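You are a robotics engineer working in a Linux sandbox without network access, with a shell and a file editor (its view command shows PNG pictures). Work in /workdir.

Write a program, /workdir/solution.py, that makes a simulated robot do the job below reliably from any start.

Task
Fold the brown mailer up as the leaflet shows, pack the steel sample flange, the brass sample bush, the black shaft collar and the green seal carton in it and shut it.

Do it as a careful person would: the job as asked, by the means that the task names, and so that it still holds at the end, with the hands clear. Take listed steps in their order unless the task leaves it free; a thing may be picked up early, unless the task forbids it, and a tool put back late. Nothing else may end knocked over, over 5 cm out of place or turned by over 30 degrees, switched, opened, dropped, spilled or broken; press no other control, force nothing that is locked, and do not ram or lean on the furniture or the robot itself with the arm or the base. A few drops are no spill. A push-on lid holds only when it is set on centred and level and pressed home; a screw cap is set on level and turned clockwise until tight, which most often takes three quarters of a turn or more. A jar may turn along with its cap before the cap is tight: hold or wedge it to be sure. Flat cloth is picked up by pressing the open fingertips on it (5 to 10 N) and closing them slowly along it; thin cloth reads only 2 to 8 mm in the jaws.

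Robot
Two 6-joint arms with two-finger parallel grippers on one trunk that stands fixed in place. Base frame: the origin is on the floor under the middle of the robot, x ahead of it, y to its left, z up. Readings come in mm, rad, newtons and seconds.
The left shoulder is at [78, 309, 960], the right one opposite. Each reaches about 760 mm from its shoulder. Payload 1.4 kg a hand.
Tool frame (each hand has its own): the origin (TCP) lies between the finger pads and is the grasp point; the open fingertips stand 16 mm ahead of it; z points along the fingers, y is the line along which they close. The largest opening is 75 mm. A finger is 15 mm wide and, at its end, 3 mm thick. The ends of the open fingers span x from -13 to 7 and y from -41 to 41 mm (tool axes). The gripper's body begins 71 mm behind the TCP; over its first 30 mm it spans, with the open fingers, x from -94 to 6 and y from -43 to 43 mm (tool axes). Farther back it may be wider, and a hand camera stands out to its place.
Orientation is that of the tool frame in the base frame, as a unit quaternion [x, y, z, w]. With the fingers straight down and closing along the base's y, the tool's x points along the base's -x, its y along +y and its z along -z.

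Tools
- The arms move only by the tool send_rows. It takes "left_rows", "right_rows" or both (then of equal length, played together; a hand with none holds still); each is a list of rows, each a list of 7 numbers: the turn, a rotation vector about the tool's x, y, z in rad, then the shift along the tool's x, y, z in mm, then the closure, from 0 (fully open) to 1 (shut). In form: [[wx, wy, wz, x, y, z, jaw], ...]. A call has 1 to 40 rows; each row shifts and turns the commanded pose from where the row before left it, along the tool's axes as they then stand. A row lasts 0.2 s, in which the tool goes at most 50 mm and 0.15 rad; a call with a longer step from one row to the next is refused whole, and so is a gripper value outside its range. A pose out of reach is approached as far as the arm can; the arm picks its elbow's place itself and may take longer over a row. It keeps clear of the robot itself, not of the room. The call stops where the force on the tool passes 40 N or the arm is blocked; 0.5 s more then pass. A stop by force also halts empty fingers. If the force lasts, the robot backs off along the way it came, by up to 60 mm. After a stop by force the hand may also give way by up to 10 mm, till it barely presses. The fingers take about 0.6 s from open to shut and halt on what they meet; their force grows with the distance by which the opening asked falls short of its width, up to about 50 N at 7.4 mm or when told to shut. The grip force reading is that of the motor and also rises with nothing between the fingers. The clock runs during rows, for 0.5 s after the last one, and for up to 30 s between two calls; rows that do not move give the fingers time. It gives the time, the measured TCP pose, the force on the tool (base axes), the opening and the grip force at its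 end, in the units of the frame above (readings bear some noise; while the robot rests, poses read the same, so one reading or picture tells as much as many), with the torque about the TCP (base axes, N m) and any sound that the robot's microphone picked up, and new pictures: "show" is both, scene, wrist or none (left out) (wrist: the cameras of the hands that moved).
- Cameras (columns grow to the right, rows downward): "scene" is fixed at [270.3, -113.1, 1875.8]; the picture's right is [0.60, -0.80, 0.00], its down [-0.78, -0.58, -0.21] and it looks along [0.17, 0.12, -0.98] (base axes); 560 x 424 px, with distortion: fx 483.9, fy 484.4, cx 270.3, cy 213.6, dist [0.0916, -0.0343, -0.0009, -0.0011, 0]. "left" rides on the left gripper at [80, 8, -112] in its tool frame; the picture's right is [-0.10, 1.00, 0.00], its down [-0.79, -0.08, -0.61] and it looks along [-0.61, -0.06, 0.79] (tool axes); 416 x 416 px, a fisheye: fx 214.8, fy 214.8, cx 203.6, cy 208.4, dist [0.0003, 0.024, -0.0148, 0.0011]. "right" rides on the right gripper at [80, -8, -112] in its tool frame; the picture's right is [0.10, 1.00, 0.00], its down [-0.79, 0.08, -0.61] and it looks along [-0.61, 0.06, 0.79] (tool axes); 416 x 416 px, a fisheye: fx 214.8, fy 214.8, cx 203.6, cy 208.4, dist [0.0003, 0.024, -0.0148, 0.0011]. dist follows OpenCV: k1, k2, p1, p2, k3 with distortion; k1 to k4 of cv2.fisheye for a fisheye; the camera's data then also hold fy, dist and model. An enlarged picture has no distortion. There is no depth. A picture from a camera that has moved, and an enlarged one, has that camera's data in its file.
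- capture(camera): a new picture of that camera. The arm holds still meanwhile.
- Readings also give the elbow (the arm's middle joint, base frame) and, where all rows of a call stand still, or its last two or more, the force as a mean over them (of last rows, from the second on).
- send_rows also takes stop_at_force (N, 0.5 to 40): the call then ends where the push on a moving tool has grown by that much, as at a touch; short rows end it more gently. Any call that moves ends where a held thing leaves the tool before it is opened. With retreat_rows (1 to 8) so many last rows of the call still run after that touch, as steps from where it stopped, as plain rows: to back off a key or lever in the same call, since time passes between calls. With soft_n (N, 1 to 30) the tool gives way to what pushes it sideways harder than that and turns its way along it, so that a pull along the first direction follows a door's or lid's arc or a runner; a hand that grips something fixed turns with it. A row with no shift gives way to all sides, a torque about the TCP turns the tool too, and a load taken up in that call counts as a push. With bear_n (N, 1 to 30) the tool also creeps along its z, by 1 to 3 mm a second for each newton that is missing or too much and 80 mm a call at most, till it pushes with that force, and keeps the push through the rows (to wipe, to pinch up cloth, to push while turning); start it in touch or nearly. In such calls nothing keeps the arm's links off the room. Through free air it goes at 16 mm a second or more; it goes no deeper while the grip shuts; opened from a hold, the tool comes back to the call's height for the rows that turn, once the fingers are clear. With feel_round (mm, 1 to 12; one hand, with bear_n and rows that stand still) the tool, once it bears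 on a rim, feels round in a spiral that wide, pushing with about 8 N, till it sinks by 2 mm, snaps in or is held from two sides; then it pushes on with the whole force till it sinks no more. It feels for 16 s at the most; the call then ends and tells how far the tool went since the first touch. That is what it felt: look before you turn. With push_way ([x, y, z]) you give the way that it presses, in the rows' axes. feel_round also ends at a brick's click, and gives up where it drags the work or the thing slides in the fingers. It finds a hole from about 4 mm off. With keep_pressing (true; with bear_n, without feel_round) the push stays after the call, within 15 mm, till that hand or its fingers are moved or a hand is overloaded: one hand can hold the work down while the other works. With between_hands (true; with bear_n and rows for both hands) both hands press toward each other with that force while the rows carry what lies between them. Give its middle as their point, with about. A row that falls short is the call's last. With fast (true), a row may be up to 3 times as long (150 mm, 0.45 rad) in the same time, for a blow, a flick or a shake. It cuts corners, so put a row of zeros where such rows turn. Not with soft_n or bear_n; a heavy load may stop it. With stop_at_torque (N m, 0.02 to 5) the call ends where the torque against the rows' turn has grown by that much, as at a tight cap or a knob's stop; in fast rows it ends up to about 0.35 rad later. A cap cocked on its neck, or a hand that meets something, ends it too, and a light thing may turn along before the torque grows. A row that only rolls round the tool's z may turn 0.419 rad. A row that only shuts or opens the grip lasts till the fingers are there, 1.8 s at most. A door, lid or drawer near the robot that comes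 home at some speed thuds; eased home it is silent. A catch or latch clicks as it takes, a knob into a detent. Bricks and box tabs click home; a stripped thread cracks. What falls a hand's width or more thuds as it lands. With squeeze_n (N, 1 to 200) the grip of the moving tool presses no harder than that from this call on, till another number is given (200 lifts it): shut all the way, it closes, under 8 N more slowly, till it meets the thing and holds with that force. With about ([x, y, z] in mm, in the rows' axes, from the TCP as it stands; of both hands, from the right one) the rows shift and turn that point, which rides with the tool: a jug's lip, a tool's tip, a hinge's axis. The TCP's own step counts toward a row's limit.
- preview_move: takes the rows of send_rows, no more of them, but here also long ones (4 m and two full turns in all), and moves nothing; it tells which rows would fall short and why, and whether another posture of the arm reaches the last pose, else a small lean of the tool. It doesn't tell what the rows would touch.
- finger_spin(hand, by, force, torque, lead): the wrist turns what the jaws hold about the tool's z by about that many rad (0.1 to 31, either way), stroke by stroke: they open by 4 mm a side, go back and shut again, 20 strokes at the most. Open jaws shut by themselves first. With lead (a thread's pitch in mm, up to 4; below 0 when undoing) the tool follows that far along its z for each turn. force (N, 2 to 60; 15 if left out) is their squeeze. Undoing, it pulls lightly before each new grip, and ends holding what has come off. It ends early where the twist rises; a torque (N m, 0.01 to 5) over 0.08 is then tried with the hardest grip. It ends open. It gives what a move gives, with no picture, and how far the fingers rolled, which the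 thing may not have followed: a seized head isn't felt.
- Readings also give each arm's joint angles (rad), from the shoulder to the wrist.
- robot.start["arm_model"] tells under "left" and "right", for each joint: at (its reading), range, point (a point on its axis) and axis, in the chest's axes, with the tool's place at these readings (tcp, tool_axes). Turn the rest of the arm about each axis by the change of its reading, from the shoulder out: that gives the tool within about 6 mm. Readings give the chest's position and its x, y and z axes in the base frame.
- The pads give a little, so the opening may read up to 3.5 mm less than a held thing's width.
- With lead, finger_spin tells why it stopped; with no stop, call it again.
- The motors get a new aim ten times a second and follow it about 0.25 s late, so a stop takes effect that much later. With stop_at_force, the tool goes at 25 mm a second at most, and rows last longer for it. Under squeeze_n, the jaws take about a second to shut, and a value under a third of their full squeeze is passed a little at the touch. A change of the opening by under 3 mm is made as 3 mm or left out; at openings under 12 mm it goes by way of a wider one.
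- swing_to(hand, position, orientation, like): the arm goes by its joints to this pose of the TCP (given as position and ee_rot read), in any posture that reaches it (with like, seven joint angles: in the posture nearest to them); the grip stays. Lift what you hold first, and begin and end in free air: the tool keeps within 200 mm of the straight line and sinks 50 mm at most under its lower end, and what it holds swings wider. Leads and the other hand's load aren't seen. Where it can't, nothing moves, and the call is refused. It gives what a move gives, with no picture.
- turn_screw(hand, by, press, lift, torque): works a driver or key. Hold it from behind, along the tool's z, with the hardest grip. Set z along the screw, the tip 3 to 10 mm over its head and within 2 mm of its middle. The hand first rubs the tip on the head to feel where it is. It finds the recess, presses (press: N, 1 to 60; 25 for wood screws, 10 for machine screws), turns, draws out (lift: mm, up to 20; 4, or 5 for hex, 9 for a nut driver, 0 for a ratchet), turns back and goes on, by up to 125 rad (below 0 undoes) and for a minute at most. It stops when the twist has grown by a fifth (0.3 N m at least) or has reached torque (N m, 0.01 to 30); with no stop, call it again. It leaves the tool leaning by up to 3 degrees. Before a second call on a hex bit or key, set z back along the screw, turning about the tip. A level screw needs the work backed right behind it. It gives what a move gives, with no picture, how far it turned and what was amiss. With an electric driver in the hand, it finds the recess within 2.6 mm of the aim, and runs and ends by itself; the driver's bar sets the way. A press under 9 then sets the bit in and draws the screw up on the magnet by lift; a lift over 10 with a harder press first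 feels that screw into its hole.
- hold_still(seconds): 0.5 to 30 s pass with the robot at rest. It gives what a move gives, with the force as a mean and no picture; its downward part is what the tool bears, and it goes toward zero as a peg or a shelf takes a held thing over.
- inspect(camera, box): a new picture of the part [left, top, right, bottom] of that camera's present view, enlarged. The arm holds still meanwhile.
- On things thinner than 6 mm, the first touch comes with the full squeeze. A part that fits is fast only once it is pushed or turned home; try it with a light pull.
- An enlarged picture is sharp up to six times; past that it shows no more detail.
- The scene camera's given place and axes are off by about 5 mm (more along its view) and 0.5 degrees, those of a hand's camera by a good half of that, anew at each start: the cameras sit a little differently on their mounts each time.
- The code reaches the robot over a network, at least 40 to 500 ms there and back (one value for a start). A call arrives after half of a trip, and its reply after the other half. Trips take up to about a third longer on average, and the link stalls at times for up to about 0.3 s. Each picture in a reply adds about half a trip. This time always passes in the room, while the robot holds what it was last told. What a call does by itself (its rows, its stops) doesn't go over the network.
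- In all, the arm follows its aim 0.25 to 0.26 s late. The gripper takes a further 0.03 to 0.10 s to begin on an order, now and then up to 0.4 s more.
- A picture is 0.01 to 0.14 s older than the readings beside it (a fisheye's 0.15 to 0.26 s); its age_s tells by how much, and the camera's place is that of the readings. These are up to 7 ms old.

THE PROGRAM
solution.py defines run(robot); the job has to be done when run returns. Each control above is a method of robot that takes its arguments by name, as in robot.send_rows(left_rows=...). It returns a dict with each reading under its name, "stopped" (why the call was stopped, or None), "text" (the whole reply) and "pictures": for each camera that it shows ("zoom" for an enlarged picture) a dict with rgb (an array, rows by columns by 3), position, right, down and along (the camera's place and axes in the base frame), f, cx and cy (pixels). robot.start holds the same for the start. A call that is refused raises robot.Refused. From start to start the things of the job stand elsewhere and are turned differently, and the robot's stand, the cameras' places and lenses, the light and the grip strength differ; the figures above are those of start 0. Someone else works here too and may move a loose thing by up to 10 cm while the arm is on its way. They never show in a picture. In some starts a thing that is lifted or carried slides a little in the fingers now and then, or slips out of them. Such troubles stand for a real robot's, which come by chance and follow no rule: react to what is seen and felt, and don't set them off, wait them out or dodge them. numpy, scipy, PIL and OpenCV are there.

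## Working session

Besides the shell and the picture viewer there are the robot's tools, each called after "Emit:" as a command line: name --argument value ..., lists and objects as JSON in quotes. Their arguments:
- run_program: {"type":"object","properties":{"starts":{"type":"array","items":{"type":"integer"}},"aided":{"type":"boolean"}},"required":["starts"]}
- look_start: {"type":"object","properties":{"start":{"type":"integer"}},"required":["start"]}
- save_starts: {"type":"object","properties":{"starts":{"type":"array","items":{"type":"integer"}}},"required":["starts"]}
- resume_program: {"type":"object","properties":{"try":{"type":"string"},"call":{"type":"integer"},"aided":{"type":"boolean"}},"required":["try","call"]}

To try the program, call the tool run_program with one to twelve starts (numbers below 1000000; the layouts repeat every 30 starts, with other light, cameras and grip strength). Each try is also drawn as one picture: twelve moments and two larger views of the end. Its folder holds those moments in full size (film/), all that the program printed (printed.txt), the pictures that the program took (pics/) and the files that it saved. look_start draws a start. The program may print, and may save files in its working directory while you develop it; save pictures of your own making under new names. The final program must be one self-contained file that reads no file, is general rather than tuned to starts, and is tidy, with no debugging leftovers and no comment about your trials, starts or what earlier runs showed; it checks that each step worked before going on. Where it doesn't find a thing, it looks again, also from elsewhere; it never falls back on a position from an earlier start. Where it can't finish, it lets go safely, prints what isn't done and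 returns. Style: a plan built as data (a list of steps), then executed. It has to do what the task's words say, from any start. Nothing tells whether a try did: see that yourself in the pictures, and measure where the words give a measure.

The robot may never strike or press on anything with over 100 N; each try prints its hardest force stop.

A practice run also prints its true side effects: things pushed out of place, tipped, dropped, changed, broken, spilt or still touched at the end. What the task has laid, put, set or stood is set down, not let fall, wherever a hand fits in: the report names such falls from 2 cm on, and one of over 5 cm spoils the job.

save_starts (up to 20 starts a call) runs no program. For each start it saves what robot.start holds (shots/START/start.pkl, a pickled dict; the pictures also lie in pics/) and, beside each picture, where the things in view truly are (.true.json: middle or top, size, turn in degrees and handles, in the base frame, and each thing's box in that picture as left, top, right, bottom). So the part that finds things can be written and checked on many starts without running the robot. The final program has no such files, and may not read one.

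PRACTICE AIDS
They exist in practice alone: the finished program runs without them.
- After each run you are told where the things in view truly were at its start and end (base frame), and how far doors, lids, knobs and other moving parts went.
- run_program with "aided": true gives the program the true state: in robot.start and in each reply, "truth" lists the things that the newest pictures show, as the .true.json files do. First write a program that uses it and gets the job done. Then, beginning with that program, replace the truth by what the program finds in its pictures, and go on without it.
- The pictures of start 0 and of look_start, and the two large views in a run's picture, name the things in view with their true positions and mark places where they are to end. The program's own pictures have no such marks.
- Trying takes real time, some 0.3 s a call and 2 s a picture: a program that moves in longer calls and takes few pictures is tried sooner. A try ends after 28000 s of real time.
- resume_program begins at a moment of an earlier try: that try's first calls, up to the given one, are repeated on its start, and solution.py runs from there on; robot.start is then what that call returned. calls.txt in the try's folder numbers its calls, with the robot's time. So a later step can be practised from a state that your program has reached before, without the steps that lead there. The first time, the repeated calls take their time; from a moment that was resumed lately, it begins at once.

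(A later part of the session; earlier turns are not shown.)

```bash
cd /workdir && cat src/e_fold.py src/g_shut.py src/h_plan.py
```

```text
# ---------------------------------------------------------------- front and back wall

def hook_edge(job, s, edge, inward, R, push):
    """Sets a fingertip on the table behind an edge of the blank and leans it on that edge."""
    at, p = finger(R, -inward, 75), edge - inward * 7
    job.swing({s: Aim(p + Z * 70, R, 75, at=at)})
    job.go({s: Aim(p + Z * 14, at=at)})
    job.go({s: [Aim(p, at=at), Aim(force=-Z * 2, at=at)]}, 8)
    p = job.arm[s].place() + inward * 10
    aims = [Aim(p, force=inward * f - Z * (3 - i / 2), at=at) for i, f in enumerate(np.linspace(3, push, 4)[1:])]
    job.go({s: aims, -s: job.brace(-s, inward * push / 2)}, 3, hold=1)
    return at, job.arm[s].place() - edge


def wall_push(job, name, u, height, angle):
    """A point on the outside of the front or back wall at that angle, and the way to push there."""
    side = 1 if name == 'back' else -1
    p, R = on_panel(name, (u, side * (51.5 + height), -2.5), {name: angle})
    return job.box.point(p), job.box.way(R[:, 2])


def bend_wall(job, s, name, u, rest, leans):
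    """Pushes a wall from the angle at which it rests far past upright, so that it springs back to upright."""
    path = []
    for a in np.linspace(rest, 142, 12):
        p, way = wall_push(job, name, u, 43, a)
        R = job.box.hand(11, s * np.interp(a, (95, 155), leans), 180)
        path.append((Aim(p, R), way, crease_moment(180, a) / 45 * np.clip((a - rest + 8) / (13 + .7 * rest), 0, 1)))
    job.sweep(s, path, 4, brace=.5)


def ease_wall(job, s, name):
    """Follows a bent wall as it springs back, and leaves it."""
    u, v, z = job.box.local(job.arm[s].place())
    height, aims = np.hypot(-s * v - 51.5, z), []
    for a in (130, 110, 90, 65):
        p, way = wall_push(job, name, u, height, a)
        aims.append(Aim(p, force=way * max(a - 80, 0) / 14))
    job.go({s: aims + [Aim(job.box.point(u, -s * 185, 85))]}, 15)


def fold_front(job):
    """The left hand holds the blank; the right lifts the front wall, bends it over and stays on it."""
    box, u = job.box, 25
    spot = box.point(u, 32, 3)
    job.swing({-1: Aim(spot + Z * 80, box.hand(10, -38, 180), 0)})
    job.go({-1: Aim(spot + Z * 11)})
    job.arm[-1].steady = -Z * 18
    job.go({-1: [Aim(spot), job.brace(-1, Z)]}, 8)
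    if job.folds.get('front', 0) < 15:
        at, off = hook_edge(job, 1, box.point(u, -109, 0), box.way(Y), box.hand(5, 10, 180), 11)
        path = []
        for a in np.arange(8, 65, 8):
            p, R = on_panel('front', vec(u, -109, 0) + off @ box.R, {'front': a})
            path.append((Aim(box.point(p), force=box.way(R[:, 1]) * 11, at=at), box.way(R[:, 2]),
                         crease_moment(180, a) / 43))
        job.sweep(1, path, 8, 8, brace=.5, settle=0)
        p = job.arm[1].place()
        job.go({1: [Aim(p, at=at), Aim(p + box.way(0, -45, 10), at=at)], -1: job.brace(-1, Z)})
    job.swing({1: Aim(box.point(u, -150, 60), box.hand(11, 55, 180), 0)})
    job.go({1: Aim(box.point(u, -128, 12))})
    job.go({1: [Aim(box.point(u, -118, 4)), Aim(box.point(u, -103, 4))]}, 8)
    bend_wall(job, 1, 'front', u, 18, (55, 45))
    p = job.arm[-1].place()
    job.arm[1].steady = job.box.way(0, 4.5, -15)
    job.go({1: Aim(job.arm[1].place(), force=job.arm[1].steady), -1: [Aim(p), Aim(p + Z * 50)]})
    job.go({-1: Aim(job.box.point(10, 200, 90))})
    job.look({'front': 142, 'right front ear': -15, 'left front ear': -15})
    job.need('front', 125)


def fold_back(job):
    """The left hand gets under the lid by its flap, raises the back wall with it and bends that over too."""
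    box, u = job.box, 10
    at, off = hook_edge(job, -1, box.point(u, 260.5, 0), -box.way(Y), box.hand(5, -10, 180), 6.5)
    path = []
    for a in np.linspace(0, 26, 9)[1:]:
        k = min(1, a / 15)
        p = on_panel('flap', (u, 260.5, 0), {'back': a, 'lid': 14 * k, 'flap': 6 * k})[0]
        way = unit(vec(u, 51.5, 1.5) - p)
        path.append((Aim(box.point(p) + off, force=box.way(way) * 6.5, at=at), box.way(np.cross(way, X)), 1.2 * k))
    job.sweep(-1, path, 4, brace=.5, settle=0)
    p = job.arm[-1].place()
    job.go({-1: [Aim(p, at=at), Aim(p + box.way(0, 70, 10), at=at)]}, 20)
    job.go({-1: Aim(box.point(u, 300, 70), box.hand(11, -55, 180), 0)})
    job.look({'back': 3, 'lid': 12, 'flap': 0})
    box = job.box
    if on_panel('flap', (0, 260, 0), job.folds)[0][2] < 18:
        raise Trouble('the lid has not come off the table')

    def round_crease(a, radius):
        return box.point(u, 51.5 + radius * cosd(a), 1.5 + radius * sind(a))
    job.go({-1: [Aim(box.point(u, 285, 12)), Aim(round_crease(3, 174))]}, 20)
    job.sweep(-1, [(Aim(round_crease(a, 176)), box.way(0, -sind(a), cosd(a)), crease_moment(180, .72 * a) / 176)
                   for a in np.arange(14, 113, 14)], 4, 25, brace=.5, settle=0)
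    job.go({-1: [Aim(round_crease(a, 180)) for a in (95, 75, 55, 35)]
            + [Aim(round_crease(22, 190)), Aim(box.point(u, 130, 26))]}, 25)
    bend_wall(job, -1, 'back', u, 40, (55, 40))
    job.go({-1: Aim(wall_push(job, 'back', u, 43, 149)[0], force=box.way(0, -6, -16))}, hold=2)
    job.hands.wait(15)
    ease_wall(job, -1, 'back')
    ease_wall(job, 1, 'front')
    job.swing({s: view(s, y=-s * 40) for s in SIDE})
    job.folds.update({name: -8 for name in PANELS if 'ear' in name})
    job.look({'front': 85, 'back': 80, 'lid': 0}, 25)
    job.need('front', 80)
    job.need('back', 65)


# ---------------------------------------------------------------- holding the mailer

def front_grip(box, s, lean, back=0., **aim):
    """The hand astride its end of the front wall, leaning outward."""
    p, R = on_panel('front', (s * 53, -85.5, 1.5), {'front': 88})
    R = box.R @ R @ axes((-s * sind(lean), cosd(lean), 0), (s, 0, 0))
    return Aim(box.point(p) - R[:, 2] * back, R, at=TCP, **aim)


def pinch(job, s, what, thickness=(.8, 6)):
    job.go({s: Aim(opening=0, at=job.arm[s].aim.at)}, hold=2, squeeze_n=200)
    if not thickness[0] < job.arm[s].opening < thickness[1]:
        raise Trouble('the %s is not in the fingers' % what)
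    job.holds[s] = what


def hold_front(job, s, lean=28):
    """Holds the mailer down by its front wall with this hand."""
    if job.holds[s] != 'front wall':
        job.free_hands()
        job.look({'front': job.folds['front']})
        job.swing({s: front_grip(Frame(job.box.o, job.box.yaw, TABLE + 35), s, lean, 50, opening=30)})
        job.go({s: front_grip(job.box, s, lean, 50)})
        job.go({s: front_grip(job.box, s, lean)}, 15)
        pinch(job, s, 'front wall')
    job.go({s: front_grip(job.box, s, lean, force=-Z * 14)})
    job.look({'front': 88})


def turn_mailer(job):
    """Takes the mailer by its front wall and turns that toward the robot."""
    if job.holds[-1] != 'front wall':
        job.swing({1: aside(1)})
        job.go({-1: [Aim(job.box.point(-145, 170, 150), job.box.hand(10, -20, 110), 30), Aim(job.box.point(-145, 0, 150)),
                     Aim(job.box.point(-110, -55, 130), job.box.hand(15, -10, 130))]})
        job.go({-1: [front_grip(Frame(job.box.o, job.box.yaw, TABLE + 30), -1, 28, 50), front_grip(job.box, -1, 28, 50)]})
        job.go({-1: front_grip(job.box, -1, 28)}, 15)
        pinch(job, -1, 'front wall')
    for _ in range(3):
        box = job.box
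        shift, turn = WORK_PLACE.o - box.o, wrap(WORK_PLACE.yaw - box.yaw)
        if norm(shift) < 10 and abs(turn) < 4:
            return
        way = [Frame(box.o + shift * t, box.yaw + turn * t, TABLE + 2 * (t < 1)) for t in np.linspace(0, 1, 10)[1:]]
        job.go({-1: [front_grip(place, -1, 28) for place in way]}, hold=2)
        job.swing({1: view(1)})
        job.box = WORK_PLACE
        job.look(slip=20)
    raise Trouble('the mailer does not follow the hand')


# ---------------------------------------------------------------- ears and side walls

def fold_ear(job, s, wall):
    """Pushes an ear round with the shut fingers, far past square."""
    box, name, side = job.box, '%s %s ear' % (SIDE[s], wall), 1 if wall == 'back' else -1

    def hand(a):
        if wall == 'front':
            return box.hand(-s * 50, 0, 90 - s * 90)
        inward, backward, camera = [np.interp(a, (-8, 40, 60, 80, 100, 125, 155), x) for x in (
            (54, 57, 56, 53, 47, 38, 20), (0, 0, 22, 38, 47, 53, 51), (-8, -8, 10, 30, 30, 15, 10))]
        return box.hand(-s * inward, backward, 270 - s * camera)

    def spot(a, off=0.):
        point = s * 118, side * (51.5 + np.interp(a, (90, 148), (22, 16))), -3.5 - off
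        sway = 10 * cosd(a) * np.clip(a / 13, 0, 1)
        p, R = on_panel(name, point, {**job.folds, name: a, 'back': job.folds['back'] + sway})
        return box.point(p), box.way(R[:, 2])
    begin = job.folds.get(name, 0) - 4
    p = spot(begin, 12)[0]
    job.swing({s: Aim(p + box.way(s * 55, 4 * side, 50), hand(begin), 0)})
    job.go({s: [Aim(p + box.way(s * 30, 4 * side, 5)), Aim(p)]}, 20)
    path = [(Aim(spot(a)[0], hand(a)), spot(a)[1], .8 * crease_moment(52, a) / 28) for a in np.linspace(begin + 6, 156, 12)]
    job.sweep(s, path, 3)
    job.go({s: [Aim(spot(a)[0], hand(a + 15), force=spot(a)[1] * (a - 80) / 45) for a in (130, 110)]
            + [Aim(spot(88, 6)[0], hand(100)), Aim(spot(88, 30)[0] + box.way(0, -side * 12, 22))]}, 15)
    job.folds[name] = 82


def fold_ears(job, s):
    hold_front(job, -s)
    names = ['%s %s ear' % (SIDE[s], wall) for wall in ('back', 'front')]
    for wall, name in zip(('back', 'front'), names):
        if job.folds.get(name, 0) < 50:
            fold_ear(job, s, wall)
    job.stand_back(s)
    job.look({name: job.folds[name] for name in ['back'] + names})
    for name in names:
        job.need(name, 45)


def roll_point(job, s, outer, top, inner, along, v=0., off=-3.5):
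    """A point outside the inner wall with the side folded so; the way to push there, and the way along the wall."""
    side = SIDE[s]
    folds = {side + ' outer': outer, side + ' top': top, side + ' inner': inner}
    p, R = on_panel(side + ' inner', (s * (158.1 + along), v, off), folds)
    return job.box.point(p), job.box.way(R[:, 2]), job.box.way(s * R[:, 0])


def raise_side(job, s):
    """The holding hand tips the mailer; the other gets under this side and pushes it up."""
    hold_front(job, -s, 14)
    box, side, held, v = job.box, SIDE[s], job.arm[-s].aim, -15
    tip, pivot = box.R @ rot(Y, -s * 9) @ box.R.T, box.point(-s * 93, 0, 0)
    job.swing({s: Aim(box.point(s * 250, v, 60), box.hand(-s * 54, 0, 270), 0)})
    job.go({-s: Aim(pivot + tip @ (held.p - pivot), tip @ held.R, at=TCP), s: Aim(box.point(s * 240, v, 16))})
    job.go({s: [Aim(box.point(s * 225, v, 9)), Aim(box.point(s * 194, v, 9))]}, 15)
    job.go({-s: [Aim(held.p, held.R, at=TCP), held]})
    path = []
    for outer in np.linspace(12, 90, 8):
        p, way, _ = roll_point(job, s, outer, min(outer / 2, 12), 5, 35, v)
        path.append((Aim(p), way, crease_moment(105, outer) / 100))
    job.sweep(s, path, 4, 18)
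    job.go({s: [Aim(roll_point(job, s, outer, 8, 2, 35, v)[0]) for outer in (70, 50, 30)]
            + [Aim(box.point(s * 235, v, 70))]}, 20)
    job.stand_back(s)
    job.folds.update({side + ' top': 4, side + ' inner': 0, side + ' front ear': 84, side + ' back ear': 80})
    job.look({side + ' outer': 45, 'back': job.folds['back']})
    job.need(side + ' outer', 32)


def wing_grip(box, s, back, lid, off=0., **aim):
    R = box.hand(-s * 50, -min(15, 90 - back - lid), 90 - s * 90)
    p, inward = on_panel('lid', (s * 70, 166, 1.5), {'back': back, 'lid': lid})[0], box.way(-s * 42, 0, 0)
    return Aim(box.point(p) - R[:, 2] * off, R, at=inward @ R, **aim)


def hold_wing(job, s):
    """Takes the lid by a wing, and by that holds the back wall upright and the mailer down."""
    if job.holds[s] != 'wing':
        job.free_hands()
        job.look({'back': job.folds['back']})
        box, back, lid = job.box, job.folds['back'], job.folds['lid']
        job.swing({s: wing_grip(box, s, back, lid, 70, opening=50)})
        job.go({s: wing_grip(box, s, back, lid)}, 20)
        pinch(job, s, 'wing')
        job.go({s: [wing_grip(box, s, a, b, force=box.way(0, -f, -n))
                    for a, b, f, n in ((back, lid, 0, 8), ((back + 91) / 2, -3, 1, 10), (91, -7, 2, 13))]}, 10, hold=2)
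    job.look({'back': 89, 'lid': 0})
    job.need('back', 82)


def roll_hand(job, s, lean):
    return job.box.hand(-s * lean, 27, 270)


def lock_tab(job, s):
    """Draws the inner wall down, by rocking the fingers and by sliding them, till its tab clicks into the slot."""
    arm, job.hands.heard = job.arm[s], ''
    job.go({s: Aim(arm.place(), opening=0)}, hold=2, squeeze_n=200)
    job.go({s: Aim(arm.aim.p, roll_hand(job, s, -8), force=-Z * 10)}, hold=2)
    for squeeze, push in ((8, 19), (11, 27), (14, 34)):
        if 'click' not in job.hands.heard:
            job.go({s: Aim(arm.place(), roll_hand(job, s, -2))}, hold=3, squeeze_n=squeeze)
            job.go({s: Aim(force=-Z * push)}, hold=3)
    job.go({s: Aim(arm.place(), roll_hand(job, s, 0), force=-Z * 12)}, hold=2, squeeze_n=200)
    return 'click' in job.hands.heard


def roll_side(job, s):
    """Rolls the inner wall over the ears with one finger, pinches it to the outer wall and locks it."""
    if job.holds[-s] != 'side wall':
        hold_wing(job, -s)
    box, side, arm, v = job.box, SIDE[s], job.arm[s], -16
    inward = box.way(-s, 0, 0)

    def lean_on(which, p, lean, opening, force=(0, 0, 0)):
        R = roll_hand(job, s, lean)
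        return Aim(p, R, opening, force, finger(R, which * inward, opening))
    job.swing({s: lean_on(1, box.point(s * 225, v, 125), 40, 75)})
    job.go({s: [lean_on(1, box.point(s * 205, v, 70), 40, 75), lean_on(1, box.point(s * 175, v, 62), 40, 75)]})
    path = []
    for outer, top, inner, opening, lean in ((48, 4, 0, 75, 40), (64, 6, 2, 75, 28), (80, 9, 4, 75, 20), (90, 20, 6, 75, 20),
                                             (90, 35, 9, 75, 24), (90, 48, 12, 75, 28), (90, 60, 24, 75, 32),
                                             (90, 68, 36, 70, 35), (90, 72, 43, 66, 36), (90, 75, 48, 62, 36)):
        p, way, along = roll_point(job, s, outer, top, inner, 32, v, -2)
        push = crease_moment(97, top) / 48
        path.append((lean_on(1, p, lean, opening, along * push * .6 * (inner > 20)), way, push))
    job.sweep(s, path, 2, settle=0)
    job.go({s: lean_on(1, arm.aim.p, 36, 45, arm.aim.force)})
    p = arm.place(finger(arm.aim.R, -inward, 45))
    job.go({s: [lean_on(-1, p, 29, 38, -Z * 2), lean_on(-1, p, 20, 32, -Z * 2)]})
    p = box.point(s * 89.8, v + 3, 20)
    for _ in range(3):
        job.go({s: Aim(p + inward * 9, roll_hand(job, s, -2), 28)}, 6)
        job.go({s: [Aim(p + inward * 6, roll_hand(job, s, 0), 22), Aim(p + inward * 3, roll_hand(job, s, 5), 16),
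                    Aim(p, roll_hand(job, s, 9), 8)]}, 3, hold=2, squeeze_n=200)
        if arm.opening < 12:
            break
    job.go({s: Aim(p, roll_hand(job, s, 2))})
    if not lock_tab(job, s):
        raise Trouble('the tab has not clicked')
    job.holds[s] = 'side wall'
    job.folds.update({side + ' outer': 90, side + ' top': 82, side + ' inner': 98, side + ' front ear': 90,
                      side + ' back ear': 90, 'front': 88, 'back': 89})
    job.let_go(-s)
    job.stand_back(-s)
    job.look()


# ---------------------------------------------------------------- wings, flap and lid

def fold_wing(job, s):
    """Pushes a wing round with one finger and pinches it to the lid, so that it springs back to square."""
    hold_front(job, -s)
    box, name = job.box, SIDE[s] + ' wing'
    R = box.hand(-s * 62, 0, 90 - s * 90)

    def spot(a, opening, off=0., push=0.):
        lid = job.folds['lid'] + 9 * max(cosd(a), -.2) * np.clip(a / 13, 0, 1) * (push > 0)
        p, turned = on_panel(name, (s * 110, 146, -np.interp(a, (0, 90, 150), (4, 4, 0)) - off),
                             {**job.folds, name: a, 'lid': lid})
        way = box.way(turned[:, 2])
        return Aim(box.point(p), R, opening, way * push, finger(R, -box.way(Y), opening)), way
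    begin = job.folds.get(name, 0)
    near = spot(begin, 60, 14)[0]
    job.swing({s: Aim(near.p + box.way(s * 65, 5, 35), R, 60, at=near.at)})
    job.go({s: near}, 20)
    job.sweep(s, [(*spot(a, 60), .9 * crease_moment(90, a) / 28 * np.clip((a - begin) / (13 + .7 * begin), 0, 1))
                  for a in np.linspace(begin + 8, 135, 12)], 3, brace=.5)
    job.go({s: [spot(138, 32, push=4)[0], spot(152, 18, push=2)[0], spot(165, 8)[0]], -s: job.brace(-s, Z)}, 4, hold=5)
    job.go({s: [spot(150, 25)[0], spot(130, 45)[0], spot(110, 60)[0], spot(90, 60, 5)[0], spot(88, 60, 60)[0]]}, 12)
    job.stand_back(s)
    job.look({name: 90, 'lid': job.folds['lid']})
    job.need(name, 84)


def flap_grip(box, lid, flap, back=0., **aim):
    """The right hand astride its corner of the flap."""
    p, R = on_panel('flap', (50, 239, 1.5), {'back': 89, 'lid': lid, 'flap': flap})
    R = box.R @ R @ axes((-sind(45), -cosd(45), 0), X)
    return Aim(box.point(p) - R[:, 2] * back, R, at=TCP, **aim)


def fold_flap(job):
    """Takes the flap in the fingers and creases it, but no more than need be: its spring is to hold the lid shut."""
    job.free_hands()
    job.look({'lid': job.folds['lid']})
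    box, lid, flap = job.box, job.folds['lid'], job.folds['flap']
    job.swing({1: flap_grip(box, lid, flap, 60, opening=45), -1: view(-1, y=60)})
    job.go({1: flap_grip(box, lid, flap)}, 15)
    pinch(job, 1, 'flap')
    job.go({1: [flap_grip(box, -a / 10, a, force=-Z * 4) for a in np.linspace(flap, 80, 7)[1:]]}, 8, hold=3)
    job.go({1: [flap_grip(box, -2, 60), flap_grip(box, 0, 40)]}, 8)
    job.let_go(1)
    job.stand_back(1)
    job.look({'flap': 38, 'lid': 0})
    job.need('flap', 26)


def flap_push(job, lid, flap, off=0.):
    """The shut right hand on the outside of the flap, and the way to push there."""
    p, R = on_panel('flap', (0, 241, -2.5 - off), {'back': 89, 'lid': lid, 'flap': flap})
    hand = job.box.hand(-20, np.interp(lid + flap, (60, 170), (10, 30)), 0)
    return Aim(job.box.point(p), hand, 0), job.box.way(R[:, 2])


def lid_press(job, lid, push=0., off=0., back=0.):
    """The shut left hand on the lid, pressing down and holding the mailer from sliding back."""
    p = on_panel('lid', (-40, 155, -3 - off), {'back': 89, 'lid': lid})[0]
    return Aim(job.box.point(p), job.box.hand(32, -18, 180), 0, job.box.way(0, -back, -push))


def shut_lid(job):
    """The right hand steers the flap in behind the front wall; the left follows on the lid and presses it home."""
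    job.free_hands()
    job.look({'lid': job.folds['lid'], 'flap': job.folds['flap']})
    box, lid, flap = job.box, job.folds['lid'], job.folds['flap']

    def stroke(*stages):
        return [(*flap_push(job, a, b), min(4.3 * (b - flap), crease_moment(155, b)) / 32) for a, b in stages]
    job.swing({1: flap_push(job, lid, flap, 35)[0], -1: Aim(box.point(-150, 30, 150), box.hand(32, -10, 180), 0)})
    job.go({1: flap_push(job, lid, flap, 8)[0]}, 15)
    job.sweep(1, stroke(*np.linspace((max(lid, 8), flap + 3), (max(lid, 45), 92), 9)), 3, 8, settle=0)
    job.go({-1: lid_press(job, 45, off=25)}, 20)
    job.go({-1: [lid_press(job, 45), lid_press(job, 46, 5, back=2)]}, 6)
    for stages in (((48, 100), (51, 106), (53, 111)), ((57, 111), (60, 111)), ((64, 110), (68, 107))):
        job.go({-1: lid_press(job, stages[-1][0], 6, back=2.5)}, 6)
        job.sweep(1, stroke(*stages), 3, 6, settle=int(stages[0][0] < 50))
    job.go({-1: lid_press(job, 71, 7), 1: Aim(job.arm[1].place())}, 6)
    p = job.arm[1].place()
    job.go({1: [Aim(p + box.way(0, -14, 6)), Aim(p + box.way(90, -20, 70), box.hand(-25, 10, 0))]}, 15)
    job.go({-1: [lid_press(job, a, n) for a, n in ((77, 9), (84, 12), (91, 15))]}, 4, hold=10)
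    job.go({-1: [Aim(job.arm[-1].place(), force=-Z * 2), lid_press(job, 88, off=40)]}, 8)
    job.stand_back(1, -1)
    job.look({'lid': 88, 'flap': 90})
    job.need('lid', 84)

# ---------------------------------------------------------------- the plan

Step = namedtuple('Step', 'what do details')

PLAN = [
    Step('find the mailer', find_mailer, ()),
    Step('calibrate the right hand', calibrate, (1,)),
    Step('calibrate the left hand', calibrate, (-1,)),
    Step('bring the blank to the work place', place_blank, ()),
    Step('fold the front wall up', fold_front, ()),
    Step('fold the back wall up', fold_back, ()),
    Step('turn the mailer', turn_mailer, ()),
    Step('fold the right ears in', fold_ears, (1,)),
    Step('fold the left ears in', fold_ears, (-1,)),
    Step('raise the left side', raise_side, (-1,)),
    Step('raise the right side', raise_side, (1,)),
    Step('roll and lock the right side', roll_side, (1,)),
    Step('roll and lock the left side', roll_side, (-1,)),
    *[Step('pack the ' + name, pack, (name,)) for name in SAMPLES],
    Step('fold the left wing in', fold_wing, (-1,)),
    Step('fold the right wing in', fold_wing, (1,)),
    Step('fold the flap', fold_flap, ()),
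    Step('shut the lid', shut_lid, ()),
]


def run(robot):
    job = Job(robot)
    for step in PLAN:
        step.do(job, *step.details)
```

```bash
cd /workdir && cat dev/hooks.py dev/u1.py dev/u2.py dev/mk.sh dev/log.sh; cat dev/v.py
```

```text
# ---- dev hooks
import pickle,glob,time as _time,traceback
np.set_printoptions(precision=1,suppress=True,linewidth=200)
DRY=globals().get('DRY',False)
def say(*a): print(*a) if DRY else print(*a,file=open('log.txt','a'))
def n3(v): return ','.join('%.0f'%x for x in v)
AB={'front':'fw','back':'bw','lid':'lid','flap':'fl'};TN={'front wall':'front','back wall':'back','lid':'lid','tuck flap':'flap'}
for _s in('left','right'):
    for _k,_v,_a in(('front ear','front ear','fe'),('back ear','back ear','be'),('outer wall','outer','o'),('wall top','top','t'),('inner wall','inner','i'),('lid wing','wing','w')): TN[_s+' '+_k]=_s+' '+_v;AB[_s+' '+_v]=_s[0]+_a
class D: job=None;ang={};shown={};box=None;t=0;calls=0;things={};states={};looks=[];step=0;W0=None
def note_truth(r):
    D.t=r.get('time',D.t)
    for x in r.get('truth') or []:
        if 'now' in x: D.ang[TN[x['name'][13:]]]=x['now']
        elif x['name']=='brown mailer': D.box=(*x['centre'][:2],x['yaw'],x['tilt'])
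        elif x['name'] in SAMPLES: D.things[x['name']]=x
def changes():
    o=''
    for k,v in D.ang.items():
        if abs(v-D.shown.get(k,0))>=2.5: o+=' %s=%.0f'%(AB[k],v);D.shown[k]=v
    if D.box and norm(vec(D.box)-D.shown.get('box',0))>=2: o+=' @'+n3(D.box);D.shown['box']=vec(D.box)
    for k,x in D.things.items():
        c=vec(x['centre']);b=D.box and Frame(D.box[:2],D.box[2]).local(c)
        if norm(c-D.shown.get(k,c))>=1.5: o+=' [%s %s%s]'%(k.split()[-1],'in '+n3(b) if D.box and abs(b[0])<110 and abs(b[1])<70 else n3(c-Z*TABLE),' tilt %d'%x['tilt'] if x.get('tilt') else '')
        if k not in D.shown or norm(c-D.shown[k])>=1.5: D.shown[k]=c
    return o
class Spy:
    def __init__(s,robot): s.r=robot;s.start=robot.start;s.Refused=robot.Refused
    def __getattr__(s,k):
        def f(**kw):
            r=getattr(s.r,k)(**kw);D.calls+=1;note_truth(r)
            ex=[l for l in r.get('text','').split('\n') if not l.startswith(('time','left','right','chest','stops so far','picture','scene')) and l]
            if ex and k!='capture' and k!='inspect': say('   !!',' / '.join(ex)[:110])
            return r
        return f
_send=Hands.send
def send(self,poses,hold,**kw):
    try: _send(self,poses,hold,**kw)
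    finally:
        if not DRY:
            B=D.job.box or WORLD;o='c%d'%D.calls
            for s in poses:
                a=self.arm[s];p=a.place();e=p-a.aim.p
                if p[2]<TABLE+150 or norm(e)>5: o+=' %s %s e%s F%s%s'%(a.name[0].upper(),n3(B.local(p)),n3(e@B.R),n3(a.force@B.R),' op%.0f'%a.opening if 1<a.opening<74 else '')
            c=changes()
            if c or ' ' in o: say(o+c)
Hands.send=send
_look=Job.look
def look(self,doubtful={},*a,**k):
    before=(self.box.o,self.box.yaw,dict(self.folds))
    cams=_look(self,doubtful,*a,**k)
    D.looks.append((D.calls,[{k:v for k,v in c.items() if k not in('smooth','warmth','red less blue','sign')} for c in cams],before,doubtful,dict(D.ang),D.box,(self.box.o,self.box.yaw,dict(self.folds))));pickle.dump(D.looks,open('looks.pkl','wb'))
    o='   look c%d'%D.calls
    if D.box and D.W0:
        T=Frame(D.W0.point(D.box[0],D.box[1],0),D.box[2]+D.W0.yaw);o+=' err %s,%.1f'%(n3(T.local(self.box.o)[:2]),wrap(self.box.yaw-T.yaw))
    say(o,*['%s %.0f(%s)'%(AB[k],v,'%.0f'%D.ang[k] if k in D.ang else '?') for k,v in self.folds.items() if k in doubtful or abs(v-D.ang.get(k,v))>7])
    return cams
if not DRY: Job.look=look
_learn=Arm.learn
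def learn(self,s): m=_learn(self,s);say('   learn',self.flaws,m);return m
Arm.learn=learn
def freeze(job):
    arms={s:{k:(v.__dict__ if k=='aim' else v) for k,v in a.__dict__.items()} for s,a in job.arm.items()};fr=lambda f:f and (f.o,f.yaw)
    rest={k:v for k,v in job.__dict__.items() if k not in('robot','hands','arm','go','swing','box','samples')}
    return pickle.dumps((arms,fr(job.box),{k:fr(v) for k,v in job.samples.items()},rest,D.ang,D.calls,D.step,fr(D.W0),D.things,D.box))
def thaw(robot,prev):
    S=pickle.load(open(glob.glob('/workdir/runs/%s*/states.pkl'%prev)[0],'rb'));t=min(S,key=lambda k:abs(k-robot.start['time']));D.states={k:v for k,v in S.items() if k<=t}
    arms,box,samples,rest,D.ang,D.calls,D.step,W0,D.things,D.box=pickle.loads(S[t]);fr=lambda f:f and Frame(f[0],f[1],f[0][2]);D.W0=fr(W0)
    job=Job.__new__(Job);job.robot=robot;h=job.hands=Hands.__new__(Hands);h.robot=robot;h.heard='';h.arm={}
    for s,d in arms.items():
        a=h.arm[s]=Arm.__new__(Arm);a.steady=np.zeros(3);a.__dict__.update(d);a.aim=Aim();a.aim.__dict__.update(d['aim'])
    job.arm,job.go,job.swing=h.arm,h.go,h.swing;job.box=fr(box);job.packed=set();job.samples={k:fr(v) for k,v in samples.items()};job.__dict__.update(rest)
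    say('resumed at',t,robot.start['time'],'step',D.step);return job
def mark(job,what=''):
    D.states[D.t]=freeze(job)
    if not DRY: pickle.dump(D.states,open('states.pkl','wb'))
    say('== c%d t%.0f %s'%(D.calls,D.t,what))
def begin(robot,prev=None):
    robot=Spy(robot);note_truth(robot.start);D.job=thaw(robot,prev) if prev else Job(robot);return D.job
def steps(job,last=99):
    while D.step<min(last,len(PLAN)):
        step=PLAN[D.step];mark(job,'%d %s'%(D.step,step.what))
        try: step.do(job,*step.details)
        except Trouble as e: say('TROUBLE',e);mark(job,'trouble');return False
        if D.step==0 and D.box: R=rot(Z,job.box.yaw-D.box[2]);D.W0=Frame(job.box.o-R@vec(*D.box[:2],0),job.box.yaw-D.box[2],0)
        D.step+=1
    mark(job,'end');return True
def run(robot):
    steps(begin(robot))
def run(robot):
    steps(begin(robot,'049'))
#!/bin/sh
cd /workdir; if [ $# -gt 0 ]; then cat src/*.py dev/hooks.py $@ > solution.py; else cat src/*.py > solution.py; fi
#!/bin/sh
d=$(ls -dt /workdir/runs/*${1}* | head -1); echo $d; cat $d/log.txt | tail -n ${2:-200}
import sys,json,glob,pickle,time
from PIL import Image
for f in sorted(glob.glob('/workdir/src/*.py')): exec(open(f).read())
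np.set_printoptions(precision=1,suppress=True,linewidth=200)
def n3(v): return ','.join('%.0f'%x for x in v)
def start(s): return pickle.load(open(f'/workdir/shots/{s}/start.pkl','rb')),json.load(open(f'/workdir/shots/{s}/pics/000_scene.true.json'))['things']
def true_mf(truth):
    m=[x for x in truth if x['name']=='brown mailer'][0];return Frame(m['centre'],m['yaw'])
def overlay(cam,box,folds,S=2):
    im=cv2.resize(cam['rgb'],None,fx=S,fy=S,interpolation=cv2.INTER_CUBIC)
    for c in silhouette(cam,box,folds)[2]: cv2.circle(im,tuple(np.round((c+.5)*S-.5).astype(int).tolist()),1,(255,0,0),-1)
    return im
def sheet(ims,cols):
    h=max(i.shape[0] for i in ims);w=max(i.shape[1] for i in ims);W=Image.new('RGB',(w*cols,h*-(-len(ims)//cols)))
    for i,m in enumerate(ims): W.paste(Image.fromarray(m),(i%cols*w,i//cols*h))
    W.save('/tmp/a.png')
def looks(run): return pickle.load(open(glob.glob(f'/workdir/runs/{run}*/looks.pkl')[0],'rb'))
def relook(L,**kw):
    c,cams,before,doubt,ang,tb,res=L;job=Job.__new__(Job);job.box=Frame(*before[:2]);job.folds=dict(before[2]);cs=dict(zip((1,-1),map(with_colours,cams)))
    class H: picture=staticmethod(lambda s:cs[s])
    job.hands=H;out=job.look(doubt,**kw);return job,out
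```

```bash
cd /workdir && sed -i "s/'049'/'051'/" dev/u2.py && python3 dev/dry2.py dev/u1.py 14 2>&1 | tail -40; sh dev/mk.sh dev/u2.py; grep -n "^==" runs/051_start14/log.txt; cat dev/dry2.py
```

```text
== c0 t0 0 find the mailer
  rl run:2/find_mailer:99 g385 h99 t237 x168..454 j0.08 l0 m99  
  ~rl run:2/find_mailer:100 g410 h99 t220 x176..490 j0.15 l0 m99  
== c1 t0 1 calibrate the right hand
  ~r run:2/calibrate:150 g429 h99 t81 x234..555 j0.55 l7 m99  
== c1 t0 2 calibrate the left hand
  ~l run:2/calibrate:150 g262 h99 t78 x235..615 j0.11 l0 m99  
== c1 t0 3 bring the blank to the work place
== c1 t0 4 fold the front wall up
== c1 t0 5 fold the back wall up
== c1 t0 6 turn the mailer
  l run:2/turn_mailer:146 g162 h99 t74 x186..386 j0.74 l0 m99  
  l run:2/turn_mailer:155 g206 h99 t31 x204..427 j0.90 l0 m-1  
== c1 t0 7 fold the right ears in
== c1 t0 8 fold the left ears in
== c1 t0 9 raise the left side
== c1 t0 10 raise the right side
== c1 t0 11 roll and lock the right side
== c1 t0 12 roll and lock the left side
  l roll_side:302/lock_tab:262 g31 h9 t29 x216..434 j0.94 l0 m22  
== c1 t0 13 pack the steel sample flange
== c1 t0 14 pack the brass sample bush
== c1 t0 15 pack the black shaft collar
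== c1 t0 16 pack the green seal carton
  ~r pack:139/pick:89 g461 h99 t94 x277..652 j0.43 l0 m99  
  r pack:139/pick:97 g460 h99 t65 x494..652 j0.52 l0 m99  
  r pick:98/lower:68 g460 h99 t44 x494..652 j0.55 l0 m99  
  r pick:98/lower:69 g460 h99 t18 x493..652 j0.60 l0 m99  
  r pack:139/pick:99 g460 h99 t18 x502..652 j0.64 l0 m99  
  r pack:139/pick:101 g460 h99 t32 x507..652 j0.55 l0 m99  
  r run:2/pack:140 g281 h99 t55 x241..633 j0.71 l0 m99  
== c1 t0 17 fold the left wing in
== c1 t0 18 fold the right wing in
== c1 t0 19 fold the flap
== c1 t0 20 shut the lid
  ~rl shut_lid:86/stand_back:80 g126 h50 t140 x268..542 j0.47 l0 m99 l.lid:-1 l.fl:-1 l.lw:6 
== c1 t0 end
2:== c243 t512 12 roll and lock the left side
26:== c266 t552 13 pack the steel sample flange
45:== c287 t592 trouble
# dry2.py script [start] [-v]: kinematic dry run of src + hooks + script; prints worst margins per step (or per call with -v)
import sys,json,glob,pickle
sys.path.insert(0,'/workdir/dev')
import geo
from scipy.spatial import cKDTree
DRY=True
for f in sorted(glob.glob('/workdir/src/*.py'))+['/workdir/dev/hooks.py']: exec(compile(open(f).read(),f,'exec'))
def seg(a,b,n=12): return a+np.linspace(0,1,n)[:,None]*(b-a)
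RAD=np.r_[[60]*12,[47]*12,[47]*12]
def links(P): return np.vstack([seg(P[2],P[3]),seg(P[3],P[4]),seg(P[4],P[5])])
def guard(Pa,Pb): return (np.linalg.norm(links(Pa)[:,None]-links(Pb)[None],axis=2)-RAD[:,None]-RAD[None]).min()
_H={}
def cloud(h,jaw):
    k=(h,round(jaw*15))
    if k not in _H:
        H=geo.hand(h,k[1]/15);f=H['fing'];g=37.5*(1-k[1]/15);t=np.interp(-f[:,2],[-16,5,20,48],[3,7,12,24]);f[1::4,1]=-g-0*t[1::4];f[2::4,1]=g+t[2::4];f[3::4,1]=-g-t[3::4]
        _H[k]=np.vstack(list(H.values())+[geo.cyl((-44,0,-135),(-44,0,-200),38)])
    return _H[k]
_M=geo.cyl((0,0,-30),(0,0,93),30)
def motor(a,q):
    p,R,P,W=a.nominal(q+np.radians(a.flaws[:6]));c5=p+R@vec(-44,0,-166);w=unit(P[4]-c5)
    return np.vstack([c5+_M@axes(w,P[3]-c5).T,geo.cyl(P[3]-W[3]*38,P[3]+W[3]*38,33,12)])+a.flaws[6:9]
def panel_gap(P,ang):
    o={}
    for n,(R,t) in folded(ang).items():
        Q=(P-t)@R;poly=PANELS[n].outline;lo,hi=poly.min(0),poly.max(0)
        Q=Q[(np.abs(Q[:,2])<30)&(Q[:,:2]>lo-25).all(1)&(Q[:,:2]<hi+25).all(1)]
        if not len(Q): continue
        e=np.roll(poly,-1,0)-poly;r=Q[:,None,:2]-poly[None]
        s=np.clip((r*e).sum(2)/(e*e).sum(1),0,1);d=np.linalg.norm(r-s[...,None]*e,axis=2).min(1)
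        c=e[:,0]*r[...,1]-e[:,1]*r[...,0];ins=(c>=0).all(1)|(c<=0).all(1)
        o[n]=np.hypot(np.where(ins,0,d),Q[:,2]-1.5).min()-1.5
    return o
V='-v' in sys.argv;LOW=[];worst={}
class Fake:
    Refused=Exception
    def __init__(s,n):
        s.start=pickle.load(open(f'/workdir/shots/{n}/start.pkl','rb'));s.start['truth']=json.load(open(f'/workdir/shots/{n}/pics/000_scene.true.json'))['things']
    def capture(s,camera): return s.start
def _dry_send(self,poses,hold,**kw):
    m=dict(guard=999,hands=99,table=999,minx=999,maxx=0,joint=9,lean=0,motor=99);pg={};job=D.job
    for i in range(len(next(iter(poses.values())))):
        P={};C={}
        for s,a in self.arm.items():
            if s in poses:
                a.told=poses[s][i][:2];a.jaw=poses[s][i][2];a.q=a.track.pop(0);a.reading=a.nominal(a.q)[:2];a.opening=max(75*(1-a.jaw),getattr(a,'thick',2))
                m['joint']=min(m['joint'],np.minimum(a.q-a.range[:,0],a.range[:,1]-a.q).min());a.qc=a.qcs.pop(0)
            p,R,_=a.true(a.q);c=cloud(a.name,getattr(a,'jaw',0));mo=motor(a,a.q);C[s]=np.vstack([p+c@R.T,mo]);P[s]=a.nominal(getattr(a,'qc',a.q))[2]
            if s in poses:
                body=np.vstack([C[s][:len(c)][c[:,2]<2],mo]);m['table']=min(m['table'],body[:,2].min()-720);LOW.append(body[body[:,2]<748][::5,:2])
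                m['minx']=min(m['minx'],(a.told[0]+c@a.told[1].T)[:,0].min(),P[s][3,0]-10);m['maxx']=max(m['maxx'],C[s][:,0].max())
                if job.box and job.folds.get('back',0)>45:
                    g=min(panel_gap(job.box.local(mo),job.folds).values(),default=99);m['motor']=min(m['motor'],g)
                if job.box and job.folds and (V or Free[0]):
                    for n,d in panel_gap(job.box.local(body),job.folds).items(): pg[a.name[0]+'.'+AB.get(n,n)]=min(pg.get(a.name[0]+'.'+AB.get(n,n),99),d)
        m['guard']=min(m['guard'],guard(P[1],P[-1]));m['hands']=min(m['hands'],cKDTree(C[1][::3]).query(C[-1][::3],distance_upper_bound=99)[0].min())
    m['lean']=Lean[0];Lean[0]=0;self.heard+='click'
    bad=m['guard']<35 or m['hands']<12 or m['minx']<190 or m['joint']<.12 or m['lean']>1 or m['motor']<8 or m['maxx']>620 or (Free[0] and (m['table']<35 or min(pg.values(),default=99)<8))
    fr=[f for f in traceback.extract_stack() if '/src/' in f.filename and 'c_motion' not in f.filename or f.filename.endswith('script')]
    if V or bad: print('  %s%s %s'%('~' if Free[0] else '',''.join(SIDE[s][0] for s in poses),'/'.join('%s:%d'%(f.name,f.lineno) for f in fr[-2:])),'g%.0f h%.0f t%.0f x%.0f..%.0f j%.2f l%.0f m%.0f'%tuple(m.values()),' '.join('%s:%.0f'%x for x in pg.items() if x[1]<8),'<<<' if bad and V else '')
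Free=[0];Lean=[0]
_cmd=Arm.command
def command(self,q,aim):
    r=_cmd(self,q,aim);self.__dict__.setdefault('track',[]).append(q+BACKLASH*self.way)
    self.__dict__.setdefault('qcs',[]).append(q+self.true(q,aim.at)[2][:3].T@aim.force/1000/STIFFNESS)
    if not Free[0] or norm(self.true(q,aim.at)[0]-aim.p)<3: Lean[0]=max(Lean[0],np.degrees(norm(turn_of(self.true(q)[1]@aim.R.T))))
    return r
Arm.command=command;Hands.send=_dry_send;Hands.wait=lambda s,t:0;Hands.picture=lambda s,h:None
_swing=Hands.swing
def swing(self,*a,**k):
    Free[0]=1;_swing(self,*a,**k);Free[0]=0
Hands.swing=swing
def _dlook(self,doubtful={},*a,**k): self.folds={**self.folds,**doubtful};return []
Job.look=_dlook
def search_blank(job,cams): job.box=job.box or Frame(D.box[:2],D.box[2])
def sight_of_blank(*a): return 0
Arm.learn=lambda s,x:np.zeros(9);Arm.corrected=lambda s,c:c
_drag=drag
def drag(job,middle,turn):
    _drag(job,middle,turn);yaw=job.box.yaw+.85*turn;job.box=Frame(middle-rot(Z,yaw)@(0,45,0),yaw)
def find_samples(cam):
    return {n:(D.job.samples.get(n) or Frame(x['centre'],x['yaw']),1) for n,x in D.things.items()}
_check=check_grip
def check_grip(job,name): job.holds[SLOTS[name].side]=name
if __name__=='__main__':
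    exec(compile(open(sys.argv[1]).read(),'script','exec'))
    run(Fake(int(sys.argv[2]) if len(sys.argv)>2 and sys.argv[2]!='-v' else 14))
```

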